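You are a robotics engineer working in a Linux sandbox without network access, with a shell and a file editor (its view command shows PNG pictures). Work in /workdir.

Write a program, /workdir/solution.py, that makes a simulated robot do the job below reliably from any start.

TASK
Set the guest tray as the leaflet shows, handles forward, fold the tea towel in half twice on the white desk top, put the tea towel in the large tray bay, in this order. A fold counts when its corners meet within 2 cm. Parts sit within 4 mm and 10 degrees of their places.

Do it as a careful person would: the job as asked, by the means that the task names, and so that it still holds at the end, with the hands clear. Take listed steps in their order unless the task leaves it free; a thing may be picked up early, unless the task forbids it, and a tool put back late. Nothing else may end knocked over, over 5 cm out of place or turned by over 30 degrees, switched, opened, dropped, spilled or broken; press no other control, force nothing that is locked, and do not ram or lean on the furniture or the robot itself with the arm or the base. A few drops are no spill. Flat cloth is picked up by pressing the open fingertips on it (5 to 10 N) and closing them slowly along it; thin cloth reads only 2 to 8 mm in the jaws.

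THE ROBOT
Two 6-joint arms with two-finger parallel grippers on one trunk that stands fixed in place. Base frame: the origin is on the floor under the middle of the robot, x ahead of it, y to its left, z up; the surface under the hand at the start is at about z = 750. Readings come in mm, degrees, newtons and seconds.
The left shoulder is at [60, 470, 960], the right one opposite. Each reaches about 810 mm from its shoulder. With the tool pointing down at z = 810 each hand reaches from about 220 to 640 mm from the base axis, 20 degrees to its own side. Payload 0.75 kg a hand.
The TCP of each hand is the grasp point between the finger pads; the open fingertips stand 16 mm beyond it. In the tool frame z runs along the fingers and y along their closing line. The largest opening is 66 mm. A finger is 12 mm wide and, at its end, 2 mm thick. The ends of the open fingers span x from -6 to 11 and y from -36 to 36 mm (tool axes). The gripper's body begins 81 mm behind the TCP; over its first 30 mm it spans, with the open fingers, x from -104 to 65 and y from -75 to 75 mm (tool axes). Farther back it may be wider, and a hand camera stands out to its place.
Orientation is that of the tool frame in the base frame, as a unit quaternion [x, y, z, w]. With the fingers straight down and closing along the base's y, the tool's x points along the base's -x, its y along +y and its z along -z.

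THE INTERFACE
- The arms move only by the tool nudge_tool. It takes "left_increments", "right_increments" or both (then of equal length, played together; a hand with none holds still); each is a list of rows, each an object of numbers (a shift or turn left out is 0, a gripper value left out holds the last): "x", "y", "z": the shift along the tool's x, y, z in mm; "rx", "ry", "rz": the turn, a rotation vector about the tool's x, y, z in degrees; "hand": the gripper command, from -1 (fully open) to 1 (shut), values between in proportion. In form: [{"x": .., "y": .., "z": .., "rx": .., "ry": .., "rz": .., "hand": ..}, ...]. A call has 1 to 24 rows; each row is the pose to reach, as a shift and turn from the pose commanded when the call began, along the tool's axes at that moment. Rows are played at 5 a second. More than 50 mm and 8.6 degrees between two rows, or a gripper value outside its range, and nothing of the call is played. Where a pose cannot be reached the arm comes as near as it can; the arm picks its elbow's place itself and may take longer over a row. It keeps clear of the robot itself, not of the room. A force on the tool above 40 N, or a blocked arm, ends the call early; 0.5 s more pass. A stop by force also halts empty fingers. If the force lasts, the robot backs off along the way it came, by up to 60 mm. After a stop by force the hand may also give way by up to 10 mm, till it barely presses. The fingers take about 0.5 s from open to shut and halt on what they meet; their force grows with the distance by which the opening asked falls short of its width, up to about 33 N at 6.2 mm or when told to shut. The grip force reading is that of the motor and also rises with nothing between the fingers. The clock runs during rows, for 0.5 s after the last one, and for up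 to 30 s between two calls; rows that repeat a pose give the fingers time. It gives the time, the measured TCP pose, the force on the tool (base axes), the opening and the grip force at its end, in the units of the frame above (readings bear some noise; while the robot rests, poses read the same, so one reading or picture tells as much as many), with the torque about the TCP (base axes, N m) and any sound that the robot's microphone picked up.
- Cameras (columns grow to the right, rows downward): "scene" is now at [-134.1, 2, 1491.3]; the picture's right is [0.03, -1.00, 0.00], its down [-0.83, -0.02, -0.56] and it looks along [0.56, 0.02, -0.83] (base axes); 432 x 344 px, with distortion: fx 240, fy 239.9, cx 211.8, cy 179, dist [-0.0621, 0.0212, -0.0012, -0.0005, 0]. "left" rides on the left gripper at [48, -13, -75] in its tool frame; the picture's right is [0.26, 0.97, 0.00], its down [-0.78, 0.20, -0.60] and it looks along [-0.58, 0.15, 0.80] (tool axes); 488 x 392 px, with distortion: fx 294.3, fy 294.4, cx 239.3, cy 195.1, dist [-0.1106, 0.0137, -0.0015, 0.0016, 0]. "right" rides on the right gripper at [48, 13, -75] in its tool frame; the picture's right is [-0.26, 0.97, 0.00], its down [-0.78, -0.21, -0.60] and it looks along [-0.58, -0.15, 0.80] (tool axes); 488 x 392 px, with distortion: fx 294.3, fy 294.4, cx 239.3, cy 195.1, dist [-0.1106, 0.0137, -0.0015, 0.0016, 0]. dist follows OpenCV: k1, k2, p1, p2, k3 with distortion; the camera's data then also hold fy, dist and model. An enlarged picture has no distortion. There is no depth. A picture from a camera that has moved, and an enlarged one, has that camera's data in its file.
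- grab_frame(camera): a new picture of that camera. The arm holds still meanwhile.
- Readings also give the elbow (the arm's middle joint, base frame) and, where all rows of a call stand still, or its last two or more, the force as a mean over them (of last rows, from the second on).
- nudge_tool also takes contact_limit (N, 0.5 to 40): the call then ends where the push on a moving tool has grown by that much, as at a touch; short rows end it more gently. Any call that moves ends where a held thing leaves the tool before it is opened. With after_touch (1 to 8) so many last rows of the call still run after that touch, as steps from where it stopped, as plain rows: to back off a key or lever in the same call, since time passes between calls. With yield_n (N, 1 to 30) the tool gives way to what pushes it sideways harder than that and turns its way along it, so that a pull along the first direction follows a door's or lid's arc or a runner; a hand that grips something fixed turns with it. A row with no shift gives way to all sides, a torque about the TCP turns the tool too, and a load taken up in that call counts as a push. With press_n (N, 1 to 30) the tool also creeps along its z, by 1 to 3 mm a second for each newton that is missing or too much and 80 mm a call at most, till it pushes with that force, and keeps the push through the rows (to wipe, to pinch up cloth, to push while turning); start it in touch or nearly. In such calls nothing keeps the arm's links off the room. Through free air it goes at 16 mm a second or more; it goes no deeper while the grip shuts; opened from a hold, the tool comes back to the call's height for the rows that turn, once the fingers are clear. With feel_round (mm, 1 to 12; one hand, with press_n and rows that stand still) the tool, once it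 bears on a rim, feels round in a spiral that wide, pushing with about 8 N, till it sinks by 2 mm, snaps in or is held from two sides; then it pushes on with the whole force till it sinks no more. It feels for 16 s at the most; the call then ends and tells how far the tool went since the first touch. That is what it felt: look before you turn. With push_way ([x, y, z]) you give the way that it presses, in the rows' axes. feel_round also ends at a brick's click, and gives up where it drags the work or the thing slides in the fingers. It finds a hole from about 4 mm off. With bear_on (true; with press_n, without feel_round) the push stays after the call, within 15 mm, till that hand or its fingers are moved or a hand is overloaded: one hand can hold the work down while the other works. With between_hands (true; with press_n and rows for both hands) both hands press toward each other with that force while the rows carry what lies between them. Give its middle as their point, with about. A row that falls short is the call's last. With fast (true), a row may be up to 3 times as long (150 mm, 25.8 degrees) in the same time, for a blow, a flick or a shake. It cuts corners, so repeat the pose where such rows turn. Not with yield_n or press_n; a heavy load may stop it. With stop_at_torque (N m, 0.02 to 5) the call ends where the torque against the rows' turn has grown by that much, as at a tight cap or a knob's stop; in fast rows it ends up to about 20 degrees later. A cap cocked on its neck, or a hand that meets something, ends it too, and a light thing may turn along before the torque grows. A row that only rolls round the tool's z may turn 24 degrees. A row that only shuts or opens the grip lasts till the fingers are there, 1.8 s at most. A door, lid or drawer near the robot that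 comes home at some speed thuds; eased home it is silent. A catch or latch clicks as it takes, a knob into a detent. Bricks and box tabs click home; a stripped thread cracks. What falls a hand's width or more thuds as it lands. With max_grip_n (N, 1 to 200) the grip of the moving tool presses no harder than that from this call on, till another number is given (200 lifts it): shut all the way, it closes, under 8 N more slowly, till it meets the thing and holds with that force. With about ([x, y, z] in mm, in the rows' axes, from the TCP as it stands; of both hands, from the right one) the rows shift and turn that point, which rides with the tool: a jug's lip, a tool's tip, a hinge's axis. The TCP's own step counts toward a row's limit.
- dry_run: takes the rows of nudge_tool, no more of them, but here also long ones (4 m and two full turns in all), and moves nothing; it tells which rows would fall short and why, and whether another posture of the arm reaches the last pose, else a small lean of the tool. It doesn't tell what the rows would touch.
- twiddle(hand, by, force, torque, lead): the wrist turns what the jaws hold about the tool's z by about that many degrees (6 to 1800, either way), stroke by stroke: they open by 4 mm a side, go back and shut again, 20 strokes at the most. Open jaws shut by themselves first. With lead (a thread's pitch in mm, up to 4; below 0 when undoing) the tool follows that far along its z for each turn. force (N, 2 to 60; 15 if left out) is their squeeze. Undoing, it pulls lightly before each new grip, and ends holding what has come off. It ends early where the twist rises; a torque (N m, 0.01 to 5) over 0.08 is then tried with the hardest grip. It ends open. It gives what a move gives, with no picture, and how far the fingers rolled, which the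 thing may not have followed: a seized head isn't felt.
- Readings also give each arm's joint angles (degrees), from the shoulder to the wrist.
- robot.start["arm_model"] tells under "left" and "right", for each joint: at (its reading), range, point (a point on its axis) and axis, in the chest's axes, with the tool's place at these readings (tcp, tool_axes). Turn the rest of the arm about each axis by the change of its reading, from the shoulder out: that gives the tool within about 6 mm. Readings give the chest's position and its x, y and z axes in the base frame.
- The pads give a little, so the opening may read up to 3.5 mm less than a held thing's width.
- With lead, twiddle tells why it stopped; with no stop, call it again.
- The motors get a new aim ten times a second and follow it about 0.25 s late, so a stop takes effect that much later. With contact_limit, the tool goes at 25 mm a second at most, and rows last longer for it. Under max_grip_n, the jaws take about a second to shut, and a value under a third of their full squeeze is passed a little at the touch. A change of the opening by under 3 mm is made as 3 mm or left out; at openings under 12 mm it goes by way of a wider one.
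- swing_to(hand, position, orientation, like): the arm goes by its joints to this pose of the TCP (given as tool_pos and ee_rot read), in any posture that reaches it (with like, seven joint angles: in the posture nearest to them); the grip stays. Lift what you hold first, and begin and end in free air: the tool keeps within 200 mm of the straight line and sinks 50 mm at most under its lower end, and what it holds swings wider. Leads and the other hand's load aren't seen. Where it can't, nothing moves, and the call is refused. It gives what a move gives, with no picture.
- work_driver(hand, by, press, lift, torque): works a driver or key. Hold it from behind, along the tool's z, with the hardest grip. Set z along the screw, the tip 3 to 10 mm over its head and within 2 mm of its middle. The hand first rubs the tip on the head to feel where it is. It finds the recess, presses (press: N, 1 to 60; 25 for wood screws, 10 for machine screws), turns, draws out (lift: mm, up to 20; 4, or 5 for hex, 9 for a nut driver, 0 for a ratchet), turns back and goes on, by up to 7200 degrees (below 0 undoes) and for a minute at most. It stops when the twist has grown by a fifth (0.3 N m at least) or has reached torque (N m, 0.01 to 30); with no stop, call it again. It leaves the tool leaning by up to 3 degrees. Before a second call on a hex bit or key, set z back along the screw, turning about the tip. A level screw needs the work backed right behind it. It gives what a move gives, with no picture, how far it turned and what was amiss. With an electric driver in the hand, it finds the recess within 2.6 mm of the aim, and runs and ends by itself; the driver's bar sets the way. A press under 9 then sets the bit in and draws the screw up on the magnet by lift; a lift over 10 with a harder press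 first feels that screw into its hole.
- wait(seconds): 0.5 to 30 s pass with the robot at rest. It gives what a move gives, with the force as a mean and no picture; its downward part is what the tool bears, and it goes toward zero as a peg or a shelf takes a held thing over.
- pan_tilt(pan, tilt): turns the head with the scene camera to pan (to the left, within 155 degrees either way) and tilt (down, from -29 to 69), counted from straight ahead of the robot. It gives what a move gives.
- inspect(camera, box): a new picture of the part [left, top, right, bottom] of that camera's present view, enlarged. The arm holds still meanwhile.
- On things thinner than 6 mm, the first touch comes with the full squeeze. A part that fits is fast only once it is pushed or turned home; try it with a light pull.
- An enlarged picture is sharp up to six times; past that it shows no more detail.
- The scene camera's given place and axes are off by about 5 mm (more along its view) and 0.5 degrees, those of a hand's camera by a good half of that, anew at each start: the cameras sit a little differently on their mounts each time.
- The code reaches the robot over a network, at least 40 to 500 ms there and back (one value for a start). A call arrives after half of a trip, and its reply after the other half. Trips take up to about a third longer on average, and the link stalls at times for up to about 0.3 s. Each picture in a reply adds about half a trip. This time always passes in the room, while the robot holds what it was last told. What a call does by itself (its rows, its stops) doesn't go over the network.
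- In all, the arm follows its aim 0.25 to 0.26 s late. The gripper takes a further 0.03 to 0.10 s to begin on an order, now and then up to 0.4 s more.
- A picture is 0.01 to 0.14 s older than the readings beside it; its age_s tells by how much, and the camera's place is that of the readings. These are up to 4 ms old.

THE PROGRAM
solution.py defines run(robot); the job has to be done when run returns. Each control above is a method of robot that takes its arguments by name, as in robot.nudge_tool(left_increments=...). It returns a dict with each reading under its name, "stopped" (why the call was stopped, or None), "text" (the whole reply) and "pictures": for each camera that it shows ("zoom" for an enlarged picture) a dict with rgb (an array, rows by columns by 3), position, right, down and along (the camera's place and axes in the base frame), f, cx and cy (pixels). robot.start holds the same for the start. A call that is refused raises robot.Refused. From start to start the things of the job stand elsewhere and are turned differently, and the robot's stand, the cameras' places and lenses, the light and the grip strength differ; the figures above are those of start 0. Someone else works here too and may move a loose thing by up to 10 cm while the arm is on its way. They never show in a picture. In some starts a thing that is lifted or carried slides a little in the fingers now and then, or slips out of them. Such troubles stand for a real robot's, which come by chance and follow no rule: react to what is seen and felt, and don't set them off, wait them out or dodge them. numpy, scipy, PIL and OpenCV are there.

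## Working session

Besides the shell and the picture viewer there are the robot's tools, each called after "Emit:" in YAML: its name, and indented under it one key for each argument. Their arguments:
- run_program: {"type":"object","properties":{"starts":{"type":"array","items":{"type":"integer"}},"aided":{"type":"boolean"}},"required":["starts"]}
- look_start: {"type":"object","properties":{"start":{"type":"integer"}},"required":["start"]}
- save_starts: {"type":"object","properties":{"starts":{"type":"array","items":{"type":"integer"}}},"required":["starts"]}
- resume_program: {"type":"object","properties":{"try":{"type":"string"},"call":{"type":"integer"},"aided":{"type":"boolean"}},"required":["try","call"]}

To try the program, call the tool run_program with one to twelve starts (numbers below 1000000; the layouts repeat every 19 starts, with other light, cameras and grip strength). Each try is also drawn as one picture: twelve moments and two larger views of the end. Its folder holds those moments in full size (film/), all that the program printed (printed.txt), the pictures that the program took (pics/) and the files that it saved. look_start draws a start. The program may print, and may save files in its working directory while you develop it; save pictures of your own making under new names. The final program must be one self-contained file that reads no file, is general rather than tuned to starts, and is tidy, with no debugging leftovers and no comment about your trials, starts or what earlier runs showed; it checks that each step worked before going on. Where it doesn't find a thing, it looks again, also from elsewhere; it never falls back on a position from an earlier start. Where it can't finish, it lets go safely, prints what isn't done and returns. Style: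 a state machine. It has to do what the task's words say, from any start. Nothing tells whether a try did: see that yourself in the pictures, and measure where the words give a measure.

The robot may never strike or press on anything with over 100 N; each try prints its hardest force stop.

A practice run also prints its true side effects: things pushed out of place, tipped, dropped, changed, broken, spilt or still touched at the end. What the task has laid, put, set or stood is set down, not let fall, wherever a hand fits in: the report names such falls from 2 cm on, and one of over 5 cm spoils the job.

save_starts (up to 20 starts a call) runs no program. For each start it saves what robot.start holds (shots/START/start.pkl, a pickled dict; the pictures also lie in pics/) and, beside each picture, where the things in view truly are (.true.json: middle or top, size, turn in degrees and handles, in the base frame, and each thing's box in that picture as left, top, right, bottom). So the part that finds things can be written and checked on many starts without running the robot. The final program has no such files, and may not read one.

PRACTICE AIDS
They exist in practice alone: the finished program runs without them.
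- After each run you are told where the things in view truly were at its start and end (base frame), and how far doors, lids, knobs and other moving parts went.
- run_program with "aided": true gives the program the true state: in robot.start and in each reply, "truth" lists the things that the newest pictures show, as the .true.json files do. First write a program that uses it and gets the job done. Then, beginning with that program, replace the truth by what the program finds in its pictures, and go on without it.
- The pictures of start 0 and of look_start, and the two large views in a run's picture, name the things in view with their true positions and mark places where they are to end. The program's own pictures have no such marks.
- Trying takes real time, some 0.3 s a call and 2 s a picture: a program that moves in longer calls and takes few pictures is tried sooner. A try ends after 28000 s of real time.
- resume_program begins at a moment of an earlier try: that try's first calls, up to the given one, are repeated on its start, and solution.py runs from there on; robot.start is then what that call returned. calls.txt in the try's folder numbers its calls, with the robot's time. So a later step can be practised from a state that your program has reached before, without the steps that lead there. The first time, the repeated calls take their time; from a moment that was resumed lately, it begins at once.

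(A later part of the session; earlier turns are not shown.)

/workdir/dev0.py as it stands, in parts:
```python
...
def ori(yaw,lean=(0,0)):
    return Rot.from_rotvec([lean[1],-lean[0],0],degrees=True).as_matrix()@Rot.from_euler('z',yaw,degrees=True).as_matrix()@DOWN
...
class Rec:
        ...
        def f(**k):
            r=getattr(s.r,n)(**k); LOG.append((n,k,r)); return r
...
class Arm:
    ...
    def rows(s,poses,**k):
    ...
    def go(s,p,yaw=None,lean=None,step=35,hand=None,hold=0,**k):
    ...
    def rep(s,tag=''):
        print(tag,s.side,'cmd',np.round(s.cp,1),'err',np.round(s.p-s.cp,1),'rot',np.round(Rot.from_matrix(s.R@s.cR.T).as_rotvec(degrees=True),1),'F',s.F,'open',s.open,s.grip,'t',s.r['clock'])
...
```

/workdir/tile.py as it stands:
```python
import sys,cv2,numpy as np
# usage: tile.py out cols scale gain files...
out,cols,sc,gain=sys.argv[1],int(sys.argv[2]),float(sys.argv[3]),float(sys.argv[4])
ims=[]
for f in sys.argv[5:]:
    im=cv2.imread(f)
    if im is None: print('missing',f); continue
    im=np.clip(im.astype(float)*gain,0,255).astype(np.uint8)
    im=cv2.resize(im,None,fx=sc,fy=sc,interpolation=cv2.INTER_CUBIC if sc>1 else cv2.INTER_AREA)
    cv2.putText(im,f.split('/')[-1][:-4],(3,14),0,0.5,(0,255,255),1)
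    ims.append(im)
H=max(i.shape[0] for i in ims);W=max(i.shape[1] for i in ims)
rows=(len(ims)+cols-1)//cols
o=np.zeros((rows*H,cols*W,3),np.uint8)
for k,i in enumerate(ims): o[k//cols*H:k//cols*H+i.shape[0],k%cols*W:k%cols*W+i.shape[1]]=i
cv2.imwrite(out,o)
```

View /workdir/v/a.png

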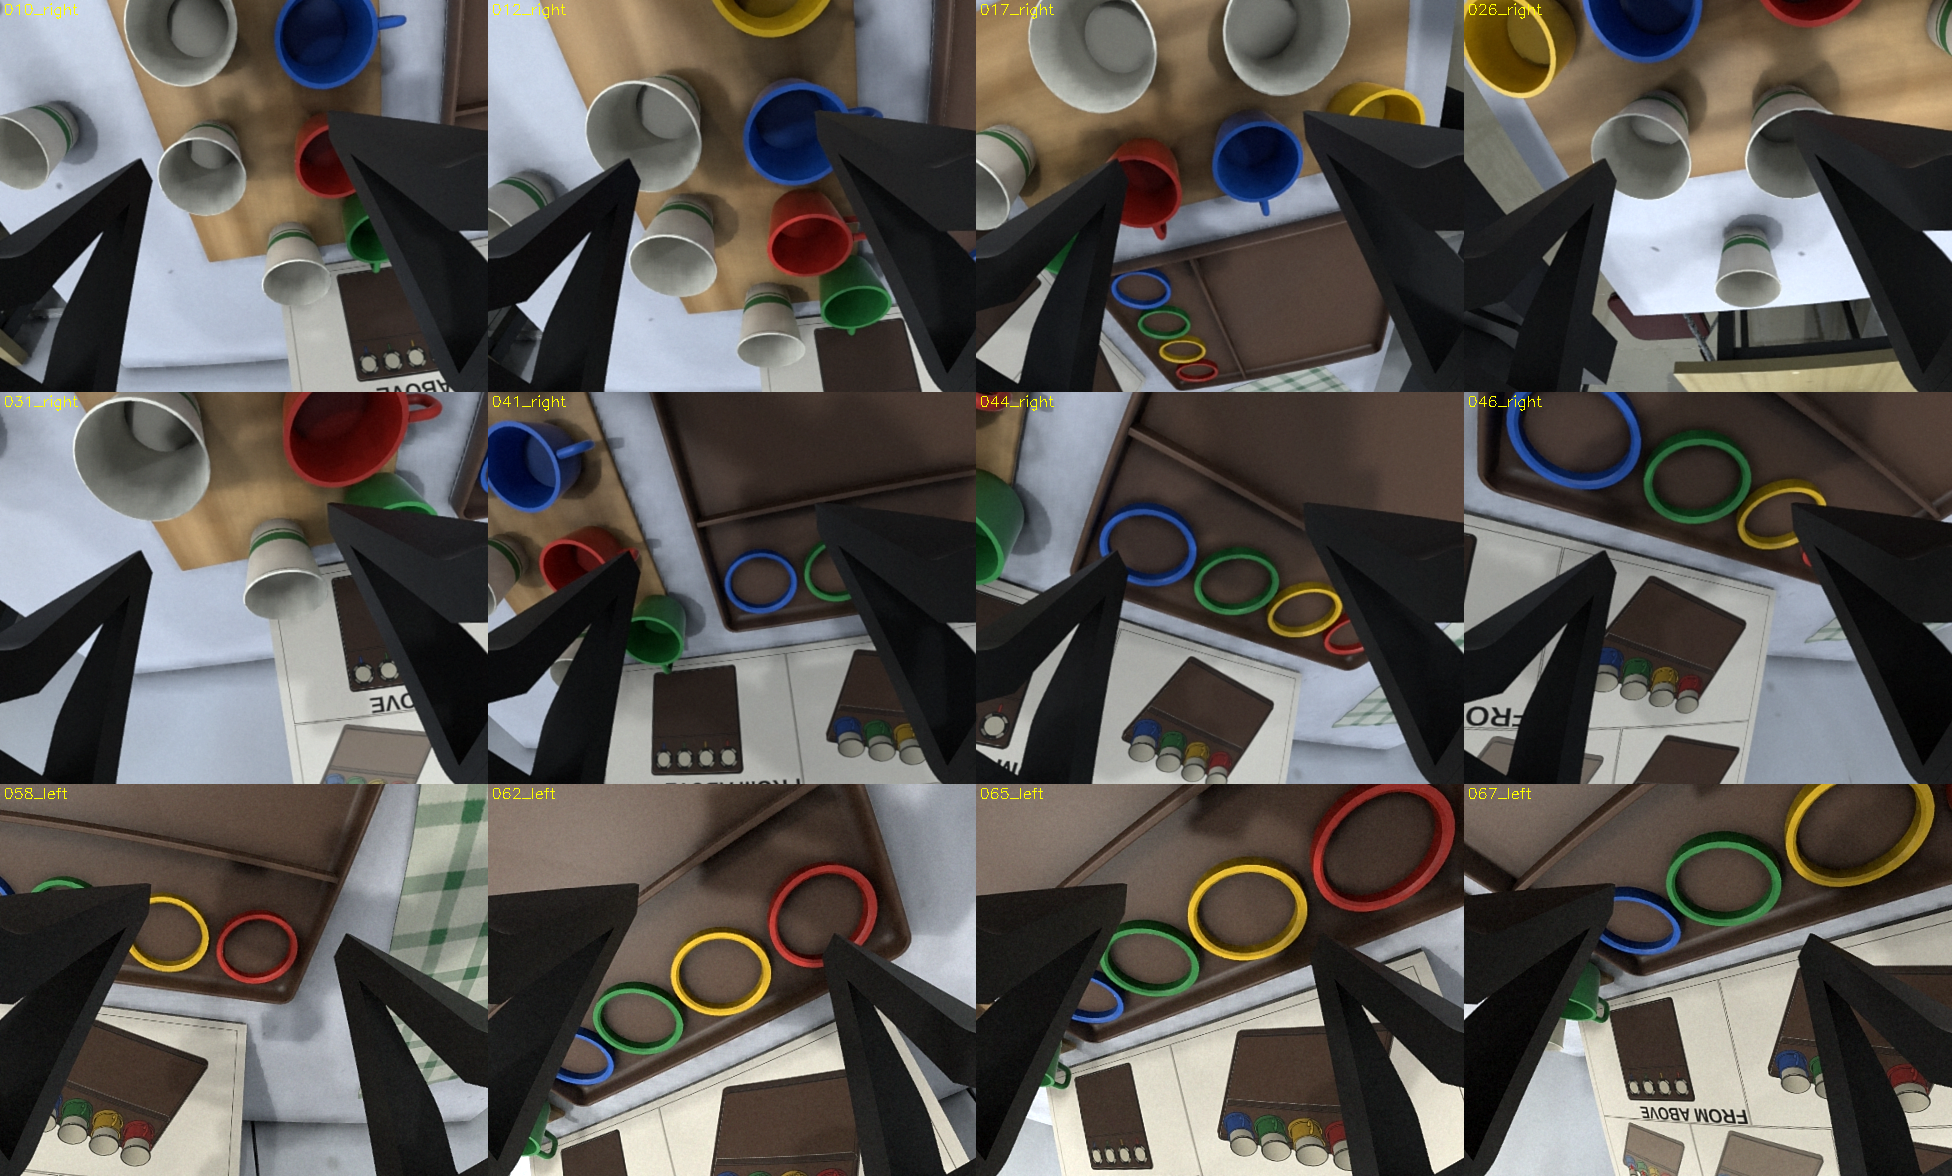

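```bash
cd /workdir; cat > vis0.py <<'E'
import numpy as np, cv2
from scipy.spatial.transform import Rotation as Rot
from scipy.ndimage import map_coordinates
from scipy.optimize import least_squares
class Cam:
    def __init__(s,pic):
        s.rgb=pic['rgb']; s.p=np.array(pic['position'],float)
        M=np.array([pic['right'],pic['down'],pic['along']],float).T
        u,_,v=np.linalg.svd(M); s.R=u@v
        s.f=np.array([pic['f'],pic.get('fy',pic['f'])]); s.c=np.array([pic['cx'],pic['cy']]); s.d=np.array(pic.get('dist',np.zeros(5)),float)
    def moved(s,x):
        import copy
        c=copy.copy(s); c.p=s.p+x[:3]; c.R=Rot.from_rotvec(x[3:6],degrees=True).as_matrix()@s.R; return c
    def px(s,P):
        Q=(np.asarray(P,float)-s.p)@s.R; z=np.maximum(Q[...,2],1); x,y=Q[...,0]/z,Q[...,1]/z
        r=np.minimum(x*x+y*y,2.5); k1,k2,p1,p2,k3=s.d; g=1+r*(k1+r*(k2+r*k3))
        return np.stack([x*g+2*p1*x*y+p2*(r+2*x*x),y*g+p1*(r+2*y*y)+2*p2*x*y],-1)*s.f+s.c
    def ray(s,uv):
        uv=np.asarray(uv,float); K=np.array([[s.f[0],0,s.c[0]],[0,s.f[1],s.c[1]],[0,0,1]])
        n=cv2.undistortPoints(uv.reshape(-1,1,2),K,s.d).reshape(uv.shape)
        return np.concatenate([n,np.ones(n.shape[:-1]+(1,))],-1)@s.R.T
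    def on(s,uv,z):
        r=s.ray(uv); return s.p+r*((z-s.p[2])/r[...,2:])
def circ(c,r,n=72):
    a=np.arange(n)*2*np.pi/n
    return np.array(c,float)+r*np.stack([np.cos(a),np.sin(a),0*a],1)
def draw(cam,curves,sc=3,gain=1.7):
    im=cv2.resize(np.clip(cam.rgb[:,:,::-1]*gain,0,255).astype(np.uint8),None,fx=sc,fy=sc,interpolation=cv2.INTER_CUBIC)
    for P in curves:
        for u in cam.px(P): cv2.circle(im,tuple(np.round(((u+.5)*sc-.5)*8).astype(int).clip(-1e5,1e5).astype(int).tolist()),8,(255,0,255),-1,cv2.LINE_AA,3)
    return im
E
cat > an2.py <<'E'
import pickle
from vis0 import *
np.set_printoptions(linewidth=200,suppress=True,precision=2)
LOG=pickle.load(open('runs/003_start0/log.pkl','rb'))
Z=[Cam(r['pictures']['zoom']) for n,k,r in LOG if n=='inspect']
for c,z,nm,x0,x1,y0,y1 in ((Z[0],762,'a',440,570,-130,190),(Z[1],796,'b',250,600,-470,-130)):
    X,Y=np.meshgrid(np.arange(x1,x0,-.25 if nm=='a' else -.4),np.arange(y1,y0,-.25 if nm=='a' else -.4),indexing='ij')
    uv=c.px(np.stack([X,Y,0*X+z],-1)).astype(np.float32)
    im=cv2.remap(c.rgb,uv[...,0],uv[...,1],cv2.INTER_CUBIC)
    cv2.imwrite(f'v/{nm}.png',np.clip(im[:,:,::-1]*1.8,0,255))
H=[r['pictures'] for n,k,r in LOG if n=='grab_frame']
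a=H[21]['left']['rgb'][40:240,160:420]; b=H[1]['right']['rgb'][0:230,100:360][:200]
cv2.imwrite('v/c.png',np.clip(cv2.resize(np.hstack([a,H[4]['right']['rgb'][30:230,100:360]]),None,fx=3.5,fy=3.5,interpolation=cv2.INTER_CUBIC)[:,:,::-1]*1.8,0,255))
E
python3 an2.py
```

```text
[ WARN:0@0.567] global loadsave.cpp:1063 imwrite_ Unsupported depth image for selected encoder is fallbacked to CV_8U.
```

View /workdir/v/a.png

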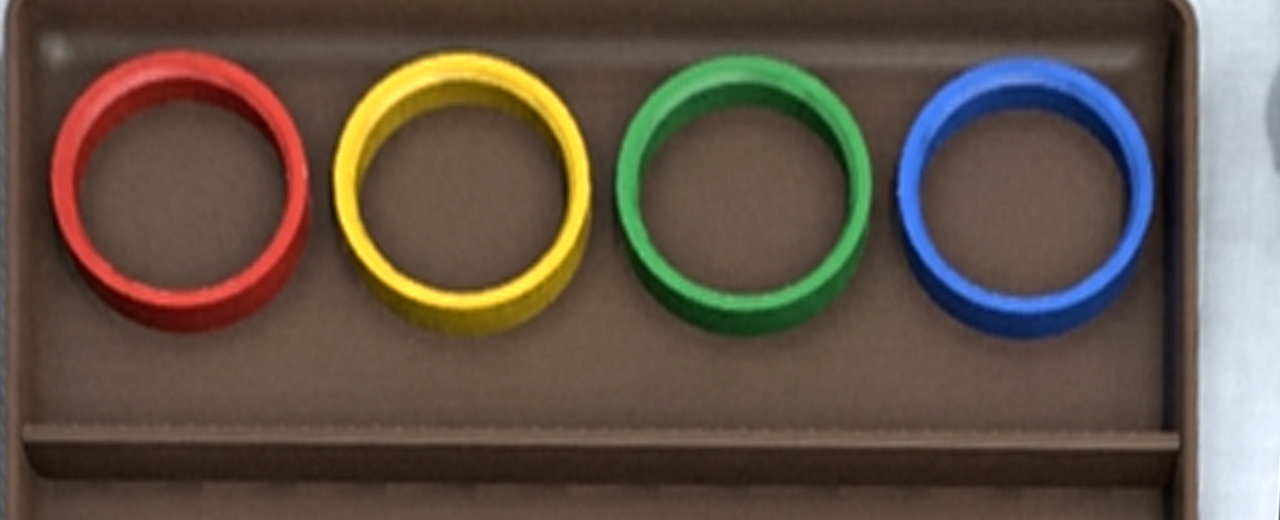

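View /workdir/v/c.png

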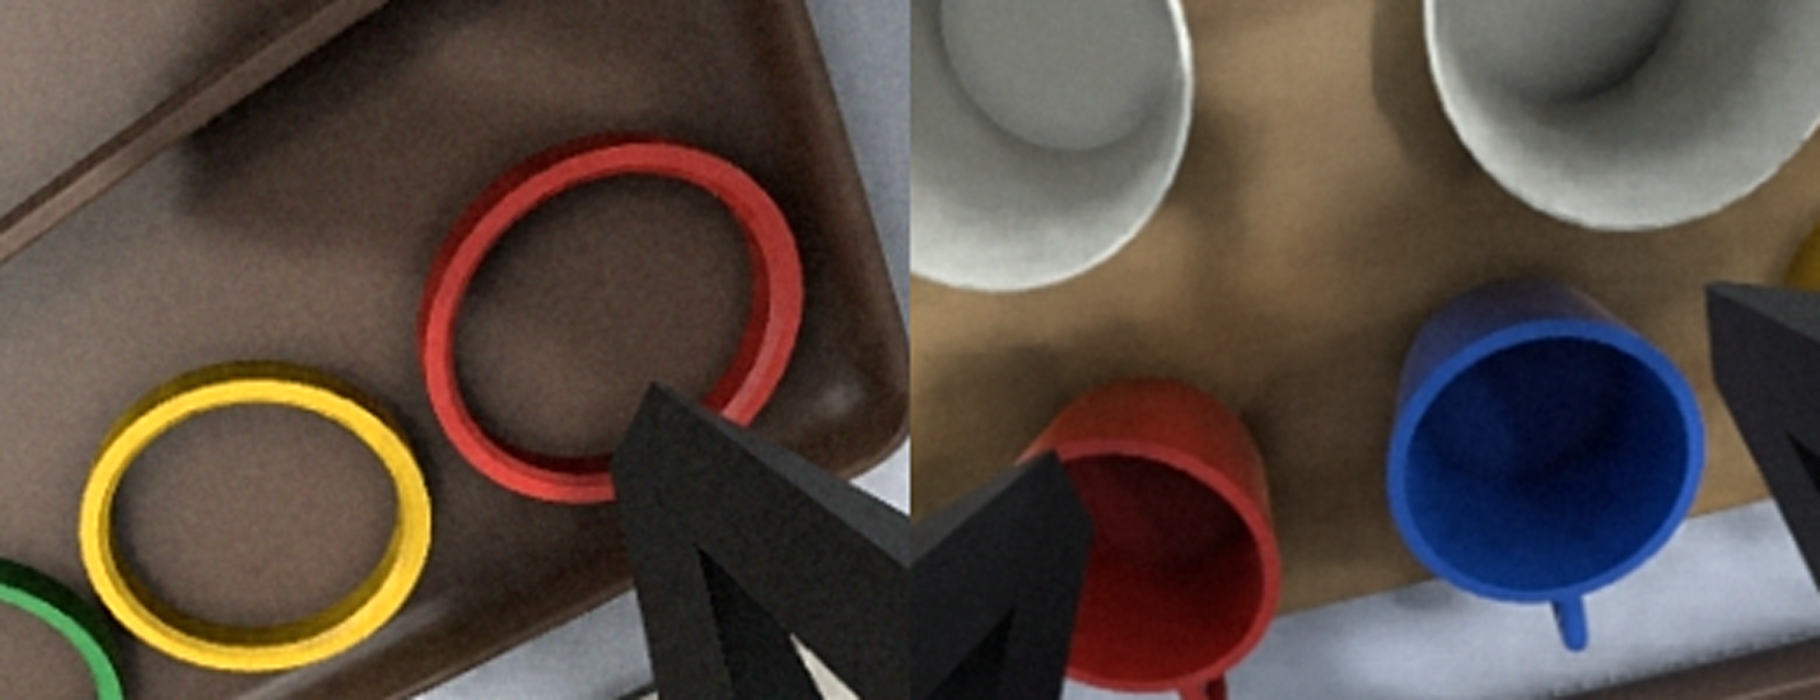

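```bash
cd /workdir; cat > e2.py <<'E'
def towel(r):
    for t in r['truth'] if isinstance(r['truth'],list) else r['truth']['things']:
        if t['name']=='tea towel': print('  towel',t['own_corners'],t['lies_open'],t['top_z']); return np.array(t['own_corners'])
def settle(A,p,n=2):
    for i in range(n):
        A.go(A.cp+(np.array(p)-A.p))
def main(robot):
    L,R=Arm(robot,'left'),Arm(robot,'right')
    C=towel(robot.start)
    R.go([300,-520,1030])
    snap=lambda: towel(robot.inspect(camera='scene',box=[50,105,185,230]))
    far=(C[2]+C[3])/2; near=(C[0]+C[1])/2; u=(far-near); u[2]=0; u/=np.linalg.norm(u); yaw=np.degrees(np.arctan2(u[1],u[0]))
    g=far-u*12
    L.go([500,400,900],yaw,(25*u[0],25*u[1]),hand=0.1)
    L.go([g[0],g[1],790]); settle(L,[g[0],g[1],780],1); L.rep('over')
    robot.grab_frame(camera='left')
    down=list(map(float,L.cR.T@[0,0,-1]))
    r=L.rows([(L.cp,L.cR,0.1)]*12,press_n=7,push_way=down); L.rep('pressed'); print(r['text'])
    r=L.rows([(L.cp,L.cR,h) for h in list(np.linspace(0.1,1,10))+[1]*3],press_n=7,push_way=down); L.rep('closed'); print(r['text'][:300])
    robot.grab_frame(camera='left')
    L.cp=L.p.copy()
    L.go(L.p+[0,0,40]-u*10,step=10); L.rep('lift'); snap(); robot.grab_frame(camera='left')
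    L.go([*(g-u*110)[:2],880],lean=(10,0),step=15); L.rep(); snap()
    L.go([*(g-u*210)[:2],920],lean=(0,0),step=15); L.rep(); snap()
    L.go([*(g-u*320)[:2],860],lean=(0,0),step=15); L.rep(); snap()
    L.go([*(near+u*10)[:2],780],lean=(0,0),step=15); L.rep(); snap(); robot.grab_frame(camera='left')
    L.go(L.cp,hand=-0.2,hold=3); L.go(L.cp+[0,0,100],step=15); snap(); robot.grab_frame(camera='left')
    L.go([300,600,1030],hand=-1); snap()
E
cat dev0.py e2.py > solution.py
```

```text
(no output)
```

Emit:
run_program:
  starts: [13]
  aided: true

```text
start 13: the program ran to its end; ended at 31 s after 26 calls; force stops 0; side effects: none; picture: runs/004_start13/film.png
truly, at the start (base frame, mm): guest tray middle [413.0, 27.0, 760.0], turned -92.0 degrees; red cup holder middle [458.0, -195.0, 776.0], turned 180.0 degrees; small white cup middle [294.0, -300.0, 786.0], turned -90.0 degrees; yellow cup holder middle [294.0, -195.0, 776.0], turned 180.0 degrees; small white cup middle [324.0, -408.0, 780.0], turned -148.0 degrees; green cup holder middle [540.0, -195.0, 776.0], turned 180.0 degrees; small white cup middle [458.0, -300.0, 786.0], turned -90.0 degrees; blue cup holder middle [376.0, -195.0, 776.0], turned 180.0 degrees; small white cup middle [636.0, -386.0, 780.0], turned -70.0 degrees; tea towel middle [498.0, 432.0, 751.0], its own corners [[302.0, 592.0, 752.0], [281.0, 298.0, 751.0], [697.0, 271.0, 754.0], [713.0, 568.0, 752.0]], 99% lying open; white desk top top [507.0, 34.0, 750.0], turned -90.0 degrees; large tray bay top [359.0, 29.0, 755.0], turned -92.0 degrees; cup board middle [414.0, -250.0, 753.0], turned -90.0 degrees
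truly, at the end (base frame, mm): guest tray middle [413.0, 27.0, 760.0], turned -92.0 degrees; red cup holder middle [458.0, -195.0, 776.0], turned 180.0 degrees; small white cup middle [294.0, -300.0, 786.0], turned -90.0 degrees; yellow cup holder middle [294.0, -195.0, 776.0], turned 180.0 degrees; small white cup middle [324.0, -408.0, 780.0], turned -148.0 degrees; green cup holder middle [540.0, -195.0, 776.0], turned 180.0 degrees; small white cup middle [458.0, -300.0, 786.0], turned -90.0 degrees; blue cup holder middle [376.0, -195.0, 776.0], turned 180.0 degrees; small white cup middle [636.0, -386.0, 780.0], turned -70.0 degrees; tea towel middle [507.0, 430.0, 751.0], its own corners [[313.0, 596.0, 752.0], [287.0, 300.0, 751.0], [700.0, 263.0, 754.0], [727.0, 558.0, 752.0]], 100% lying open; white desk top top [507.0, 34.0, 750.0], turned -90.0 degrees; large tray bay top [359.0, 29.0, 755.0], turned -92.0 degrees; cup board middle [414.0, -250.0, 753.0], turned -90.0 degrees
0.27, 4.74]
left_moment: [0.12, 0.1, 0.06]
left_opening: 29.9
left_finger_force: 0.0
left_joint angles: [4.5, 57.3, 0.0, 57.1, -0.1, 41.0, 0.8]
left_elbow: [344.1, 447.9, 1072.1]
right_tool_pos: [300.2, -519.2, 1035.0]
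right_ee_rot: [-0.002, 1.0, 0.0, -0.003]
right_wrist_force: [0.0, 0.5, 0.7]
right_mean force: [-0.4, 0.51, 0.91]
right_moment: [-0.05, 0.03, -0.05]
right_opening: 66.0
right_finger_force: 0.1
right_joint angles: [-11.5, -21.0, 0.0, 116.2, -0.1, 85.3, -11.7]
right_elbow: [9.0, -460.0, 1261.0]
left joints allow a turn about the tool's z of: [170.0, -170.0]
chest position: [-0.3, 0.0, 959.9]
chest axes: [[1.0, 0.0, 0.0002], [0.0, 1.0, 0.0001], [-0.0002, -0.0001, 1.0]]
head pan, tilt: [1.7, 50.5]
closed left cmd [700.4 425.  784.6] err [  1.1  -0.8 -20. ] rot [-0.1 -0.1 -0.1] F [-4.4  0.6  7.8] open 0.0 23.4 t 14.3
clock: 14.3
left_tool_pos: [701.5, 424.2, 764.6]
left_ee_rot: [0.031, 0.976, -0.008, 0.217]
left_wrist_force: [-4.4, 0.6, 7.8]
left_mean force: [-4.95, 0.78, 7.79]
left_moment: [-0.01, 0.07, -0.06]
left_opening: 0.0
left_finger_force: 23.4
left_joint angles: [4.1, 57.7, 0.0, 56.9, -0.1, 40.4, 0.5]
l
lift left cmd [691.5 424.8 804.6] err [ -8.2   0.7 -28.1] rot [ 0.1  2.4 -0.1] F [ 7.5 -0.1 -3.4] open 0.0 23.7 t 16.0
  towel [[313.0, 596.0, 752.0], [287.0, 300.0, 751.0], [700.0, 263.0, 754.0], [727.0, 558.0, 752.0]] 1.0 758.0
 left cmd [583.2 427.  880. ] err [ -3.9   2.9 -21.2] rot [-0.1  1.9  0.1] F [ 6.7 -0.4 -1.6] open 0.0 23.7 t 18.5
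  towel [[313.0, 596.0, 752.0], [287.0, 300.0, 751.0], [700.0, 263.0, 754.0], [727.0, 558.0, 752.0]] 1.0 758.0
 left cmd [483.4 433.2 920. ] err [ -1.7   0.9 -15.2] rot [0.  1.6 0.1] F [ 5.  -0.3 -1.7] open 0.0 23.5 t 20.7
  towel [[313.0, 596.0, 752.0], [287.0, 300.0, 751.0], [700.0, 263.0, 754.0], [727.0, 558.0, 752.0]] 1.0 758.0
 left cmd [373.6 439.9 860. ] err [-2.7  1.6 -8.8] rot [0.2 1.3 0.1] F [ 3.5  0.  -1.1] open 0.0 23.7 t 23.1
  towel [[313.0, 596.0, 752.0], [287.0, 300.0, 751.0], [700.0, 263.0, 754.0], [727.0, 558.0, 752.0]] 1.0 758.0
 left cmd [301.5 444.4 780. ] err [-1.1  1.3 -2.2] rot [0.  0.1 0.1] F [1.2 0.1 1.1] open 0.0 23.6 t 25.3
  towel [[313.0, 596.0, 752.0], [287.0, 300.0, 751.0], [700.0, 263.0, 754.0], [727.0, 558.0, 752.0]] 1.0 758.0
  towel [[313.0, 596.0, 752.0], [287.0, 300.0, 751.0], [700.0, 263.0, 754.0], [727.0, 558.0, 752.0]] 1.0 758.0
  towel [[313.0, 596.0, 752.0], [287.0, 300.0, 751.0], [700.0, 263.0, 754.0], [727.0, 558.0, 752.0]] 1.0 758.0
real 57.86072301864624
```

```bash
cd /workdir; D=$(ls -d runs/* | tail -1); grep -v '^right\|^chest\|^head' $D/printed.txt; python3 tile.py v/a.png 4 1.0 1.7 $(ls $D/pics/*.png | tail -n +4)
```

```text
  towel [[302.0, 592.0, 752.0], [281.0, 298.0, 751.0], [697.0, 271.0, 754.0], [713.0, 568.0, 752.0]] 0.99 762.0
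over left cmd [700.4 425.  784.6] err [-6.6 -4.4 -4.3] rot [-0.1  1.6 -0.1] F [-7.2  0.6  1.5] open 29.9 0.0 t 8.2
pressed left cmd [700.4 425.  784.6] err [ -1.4  -4.5 -18.4] rot [-0.2  0.4 -0.3] F [-6.6  0.1  8. ] open 29.9 0.0 t 11.2
clock: 11.2
left_tool_pos: [699.0, 420.5, 766.2]
left_ee_rot: [0.032, 0.977, -0.009, 0.213]
left_wrist_force: [-6.6, 0.1, 8.0]
left_mean force: [-6.81, 0.27, 4.74]
left_moment: [0.12, 0.1, 0.06]
left_opening: 29.9
left_finger_force: 0.0
left_joint angles: [4.5, 57.3, 0.0, 57.1, -0.1, 41.0, 0.8]
left_elbow: [344.1, 447.9, 1072.1]
left joints allow a turn about the tool's z of: [170.0, -170.0]
closed left cmd [700.4 425.  784.6] err [  1.1  -0.8 -20. ] rot [-0.1 -0.1 -0.1] F [-4.4  0.6  7.8] open 0.0 23.4 t 14.3
clock: 14.3
left_tool_pos: [701.5, 424.2, 764.6]
left_ee_rot: [0.031, 0.976, -0.008, 0.217]
left_wrist_force: [-4.4, 0.6, 7.8]
left_mean force: [-4.95, 0.78, 7.79]
left_moment: [-0.01, 0.07, -0.06]
left_opening: 0.0
left_finger_force: 23.4
left_joint angles: [4.1, 57.7, 0.0, 56.9, -0.1, 40.4, 0.5]
l
lift left cmd [691.5 424.8 804.6] err [ -8.2   0.7 -28.1] rot [ 0.1  2.4 -0.1] F [ 7.5 -0.1 -3.4] open 0.0 23.7 t 16.0
  towel [[313.0, 596.0, 752.0], [287.0, 300.0, 751.0], [700.0, 263.0, 754.0], [727.0, 558.0, 752.0]] 1.0 758.0
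 left cmd [583.2 427.  880. ] err [ -3.9   2.9 -21.2] rot [-0.1  1.9  0.1] F [ 6.7 -0.4 -1.6] open 0.0 23.7 t 18.5
  towel [[313.0, 596.0, 752.0], [287.0, 300.0, 751.0], [700.0, 263.0, 754.0], [727.0, 558.0, 752.0]] 1.0 758.0
 left cmd [483.4 433.2 920. ] err [ -1.7   0.9 -15.2] rot [0.  1.6 0.1] F [ 5.  -0.3 -1.7] open 0.0 23.5 t 20.7
  towel [[313.0, 596.0, 752.0], [287.0, 300.0, 751.0], [700.0, 263.0, 754.0], [727.0, 558.0, 752.0]] 1.0 758.0
 left cmd [373.6 439.9 860. ] err [-2.7  1.6 -8.8] rot [0.2 1.3 0.1] F [ 3.5  0.  -1.1] open 0.0 23.7 t 23.1
  towel [[313.0, 596.0, 752.0], [287.0, 300.0, 751.0], [700.0, 263.0, 754.0], [727.0, 558.0, 752.0]] 1.0 758.0
 left cmd [301.5 444.4 780. ] err [-1.1  1.3 -2.2] rot [0.  0.1 0.1] F [1.2 0.1 1.1] open 0.0 23.6 t 25.3
  towel [[313.0, 596.0, 752.0], [287.0, 300.0, 751.0], [700.0, 263.0, 754.0], [727.0, 558.0, 752.0]] 1.0 758.0
  towel [[313.0, 596.0, 752.0], [287.0, 300.0, 751.0], [700.0, 263.0, 754.0], [727.0, 558.0, 752.0]] 1.0 758.0
  towel [[313.0, 596.0, 752.0], [287.0, 300.0, 751.0], [700.0, 263.0, 754.0], [727.0, 558.0, 752.0]] 1.0 758.0
real 57.86072301864624
```

View /workdir/v/a.png

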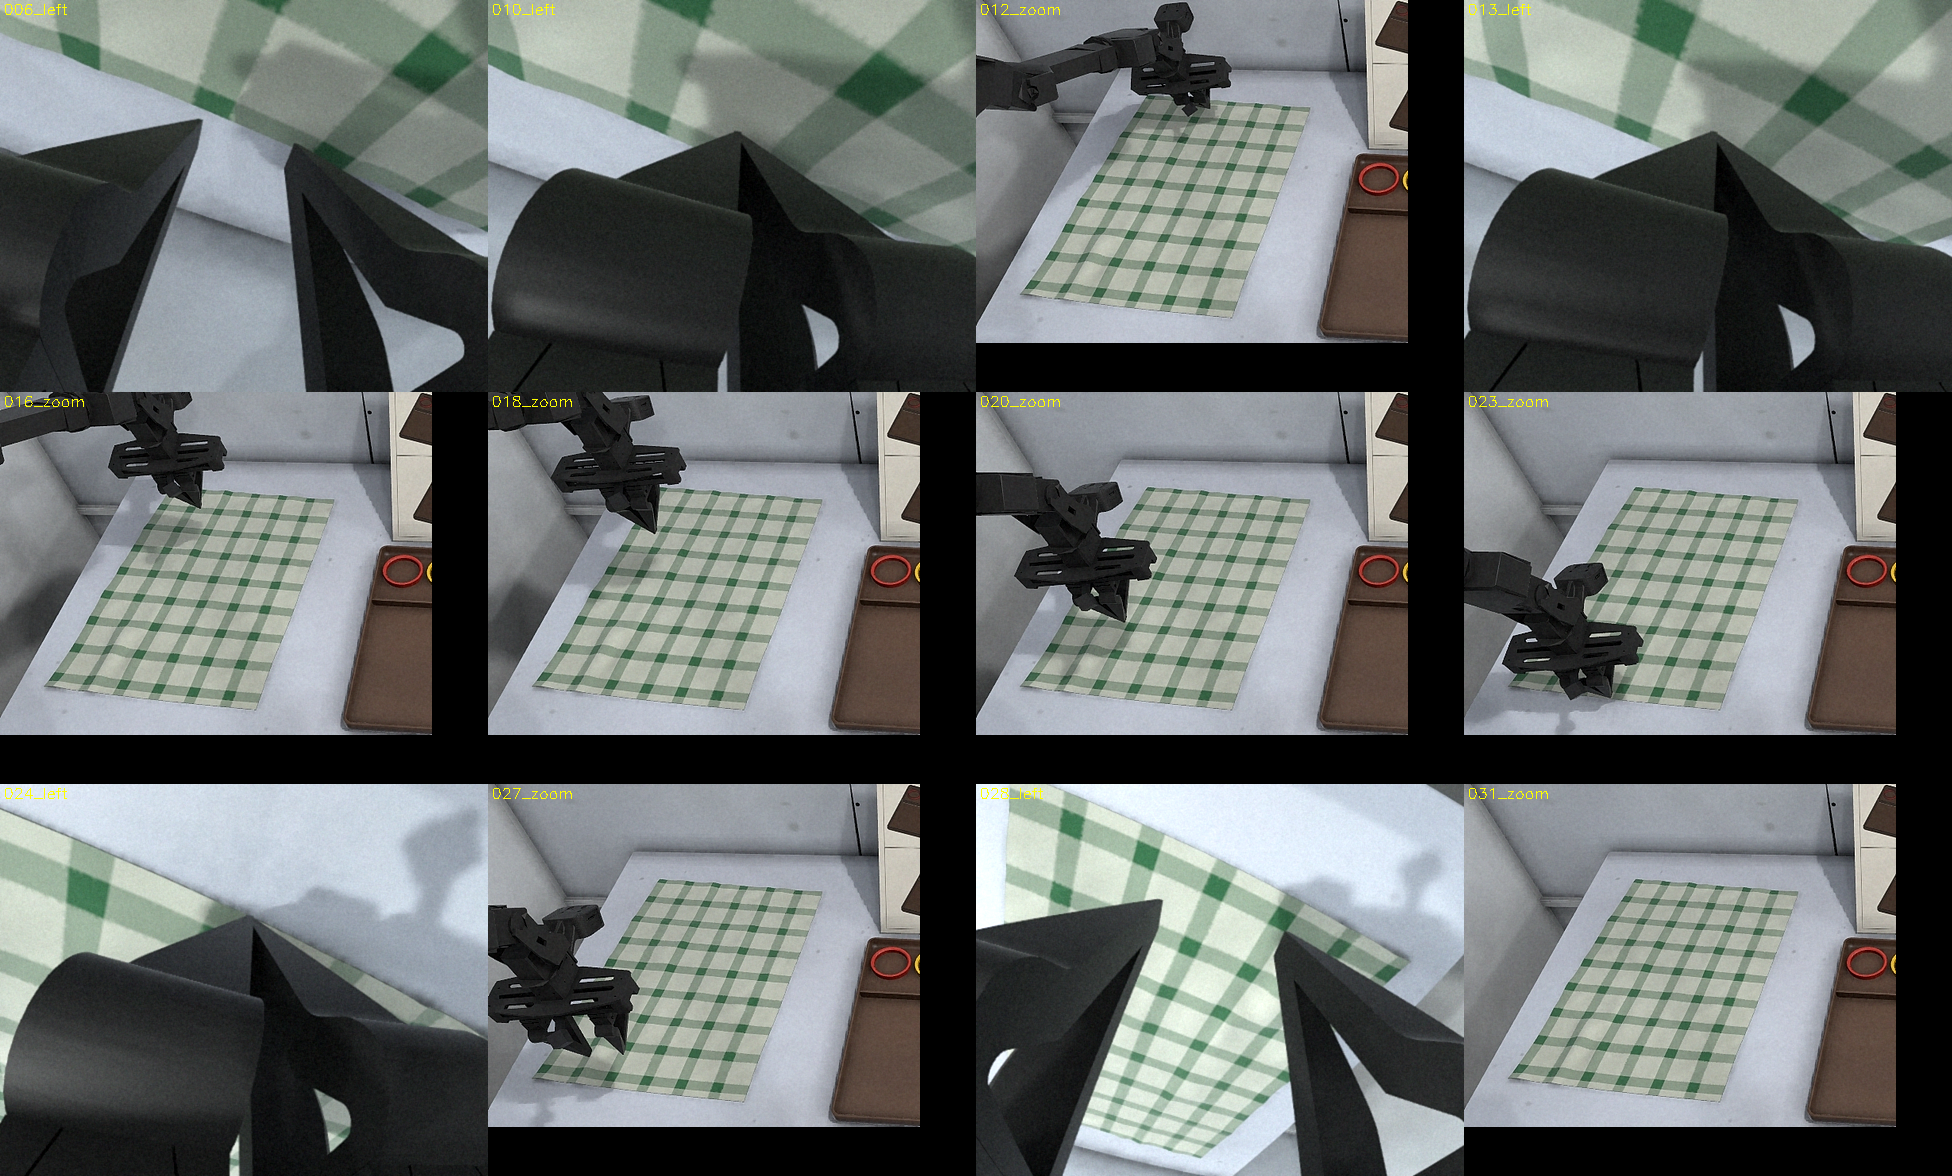

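```bash
cd /workdir; cat > e2.py <<'E'
def towel(r):
    for t in r['truth'] if isinstance(r['truth'],list) else r['truth']['things']:
        if t['name']=='tea towel': print('  towel',t['own_corners'],t['lies_open'],t['top_z']); return np.array(t['own_corners'])
def settle(A,p,n=2):
    for i in range(n):
        A.go(A.cp+(np.array(p)-A.p))
def pinch(L,g,yaw,lean,h0,N=7):
    z=ori(yaw,lean)[:,2]
    t=np.array([g[0],g[1],750])-16*z
    L.go(t+[0,0,60],yaw,lean,hand=h0); L.go(t+[0,0,18]); settle(L,t+[0,0,10],1); L.rep('over')
    down=list(map(float,L.cR.T@[0,0,-1]))
    r=L.rows([(L.cp,L.cR,h0)]*10,press_n=N,push_way=down); L.rep('pressed')
    L.robot.grab_frame(camera='left')
    r=L.rows([(L.cp,L.cR,h) for h in list(np.linspace(h0,1,10))+[1]*3],press_n=N,push_way=down); L.rep('closed')
    L.robot.grab_frame(camera='left')
    L.cp=L.p+[0,0,-12]
def main(robot):
    L,R=Arm(robot,'left'),Arm(robot,'right')
    C=towel(robot.start)
    R.go([300,-520,1030])
    snap=lambda: towel(robot.inspect(camera='scene',box=[50,105,185,230]))
    far=(C[2]+C[3])/2; near=(C[0]+C[1])/2; u=(far-near); u[2]=0; u/=np.linalg.norm(u); yaw=np.degrees(np.arctan2(u[1],u[0]))
    g=far-u*22
    L.go([500,400,900])
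    pinch(L,g,yaw,(25*u[0],25*u[1]),-0.2)
    L.go(L.p+[0,0,50]-u*10,step=10); L.rep('lift'); snap(); robot.grab_frame(camera='left')
    L.go([*(g-u*110)[:2],900],lean=(10,0),step=15); L.rep(); snap()
    L.go([*(g-u*200)[:2],930],lean=(0,0),step=15); L.rep(); snap()
    L.go([*(g-u*300)[:2],870],lean=(0,0),step=15); L.rep(); snap()
    L.go([*(near+u*20)[:2],785],lean=(0,0),step=15); L.rep(); snap(); robot.grab_frame(camera='left')
    L.go(L.cp,hand=-0.2,hold=3); L.go(L.cp+[0,0,100],step=15); snap(); robot.grab_frame(camera='left')
    L.go([300,600,1030],hand=-1); snap()
E
cat dev0.py e2.py > solution.py; cat > last.sh <<'E'
D=$(ls -d runs/* | tail -1); python3 tile.py v/a.png ${1:-4} ${2:-1.0} 1.7 $(ls $D/pics/*.png | tail -n +4); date
E
```

```text
(no output)
```

Emit:
run_program:
  starts: [13]
  aided: true

```text
start 13: the program ran to its end; ended at 32 s after 27 calls; force stops 0; side effects: none; picture: runs/005_start13/film.png
truly, at the start (base frame, mm): guest tray middle [413.0, 27.0, 760.0], turned -92.0 degrees; red cup holder middle [458.0, -195.0, 776.0], turned 180.0 degrees; small white cup middle [294.0, -300.0, 786.0], turned -90.0 degrees; yellow cup holder middle [294.0, -195.0, 776.0], turned 180.0 degrees; small white cup middle [324.0, -408.0, 780.0], turned -148.0 degrees; green cup holder middle [540.0, -195.0, 776.0], turned 180.0 degrees; small white cup middle [458.0, -300.0, 786.0], turned -90.0 degrees; blue cup holder middle [376.0, -195.0, 776.0], turned 180.0 degrees; small white cup middle [636.0, -386.0, 780.0], turned -70.0 degrees; tea towel middle [498.0, 432.0, 751.0], its own corners [[302.0, 592.0, 752.0], [281.0, 298.0, 751.0], [697.0, 271.0, 754.0], [713.0, 568.0, 752.0]], 99% lying open; white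 desk top top [507.0, 34.0, 750.0], turned -90.0 degrees; large tray bay top [359.0, 29.0, 755.0], turned -92.0 degrees; cup board middle [414.0, -250.0, 753.0], turned -90.0 degrees
truly, at the end (base frame, mm): guest tray middle [413.0, 27.0, 760.0], turned -92.0 degrees; red cup holder middle [458.0, -195.0, 776.0], turned 180.0 degrees; small white cup middle [294.0, -300.0, 786.0], turned -90.0 degrees; yellow cup holder middle [294.0, -195.0, 776.0], turned 180.0 degrees; small white cup middle [324.0, -408.0, 780.0], turned -148.0 degrees; green cup holder middle [540.0, -195.0, 776.0], turned 180.0 degrees; small white cup middle [458.0, -300.0, 786.0], turned -90.0 degrees; blue cup holder middle [376.0, -195.0, 776.0], turned 180.0 degrees; small white cup middle [636.0, -386.0, 780.0], turned -70.0 degrees; tea towel middle [507.0, 428.0, 751.0], its own corners [[316.0, 597.0, 752.0], [285.0, 301.0, 751.0], [698.0, 258.0, 754.0], [728.0, 553.0, 752.0]], 100% lying open; white desk top top [507.0, 34.0, 750.0], turned -90.0 degrees; large tray bay top [359.0, 29.0, 755.0], turned -92.0 degrees; cup board middle [414.0, -250.0, 753.0], turned -90.0 degrees
  towel [[302.0, 592.0, 752.0], [281.0, 298.0, 751.0], [697.0, 271.0, 754.0], [713.0, 568.0, 752.0]] 0.99 762.0
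over left cmd [678.5 425.  773.3] err [-6.  -5.2 -2.2] rot [ 0.1  1.7 -0.3] F [-4.4  0.5  0.8] open 40.0 0.0 t 8.9
pressed left cmd [678.5 425.  773.3] err [-0.4 -5.  -6.4] rot [-0.   0.4 -0.5] F [-4.9 -0.2  7.3] open 39.8 0.1 t 11.5
closed left cmd [678.5 425.  773.3] err [ 2.6 -0.  -8.3] rot [-0.1 -0.5 -0.2] F [-3.1  1.3  8.9] open 0.0 22.7 t 14.7
lift left cmd [671.1 425.6 815. ] err [ -7.9   0.3 -16.6] rot [ 0.2  2.2 -0.1] F [ 7.1 -0.4 -2.1] open 0.0 22.9 t 16.7
  towel [[316.0, 597.0, 752.0], [285.0, 301.0, 751.0], [698.0, 258.0, 754.0], [728.0, 553.0, 752.0]] 1.0 758.0
 left cmd [573.3 427.6 900. ] err [-3.5  1.9 -9.3] rot [-0.   1.7  0.1] F [ 6.1 -0.2 -1.7] open 0.0 22.5 t 19.2
  towel [[316.0, 597.0, 752.0], [285.0, 301.0, 751.0], [698.0, 258.0, 754.0], [728.0, 553.0, 752.0]] 1.0 758.0
 left cmd [483.4 433.2 930. ] err [-2.5  0.8 -3.9] rot [ 0.   1.5 -0. ] F [ 4.8 -0.3 -0.3] open 0.0 22.7 t 21.2
  towel [[316.0, 597.0, 752.0], [285.0, 301.0, 751.0], [698.0, 258.0, 754.0], [728.0, 553.0, 752.0]] 1.0 758.0
 left cmd [383.6 439.3 870. ] err [-4.9  1.2  1.5] rot [0.2 1.3 0.1] F [ 3.2  0.6 -0.3] open 0.0 22.6 t 23.4
  towel [[316.0, 597.0, 752.0], [285.0, 301.0, 751.0], [698.0, 258.0, 754.0], [728.0, 553.0, 752.0]] 1.0 758.0
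 left cmd [311.5 443.8 785. ] err [-2.  -0.2  8.5] rot [0.1 0.1 0.1] F [-0.1  1.1  1.5] open 0.0 22.9 t 25.7
  towel [[316.0, 597.0, 752.0], [285.0, 301.0, 751.0], [698.0, 258.0, 754.0], [728.0, 553.0, 752.0]] 1.0 758.0
  towel [[316.0, 597.0, 752.0], [285.0, 301.0, 751.0], [698.0, 258.0, 754.0], [728.0, 553.0, 752.0]] 1.0 758.0
  towel [[316.0, 597.0, 752.0], [285.0, 301.0, 751.0], [698.0, 258.0, 754.0], [728.0, 553.0, 752.0]] 1.0 758.0
real 46.73785185813904
```

```bash
cd /workdir; bash last.sh
```

```text
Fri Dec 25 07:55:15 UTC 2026
```

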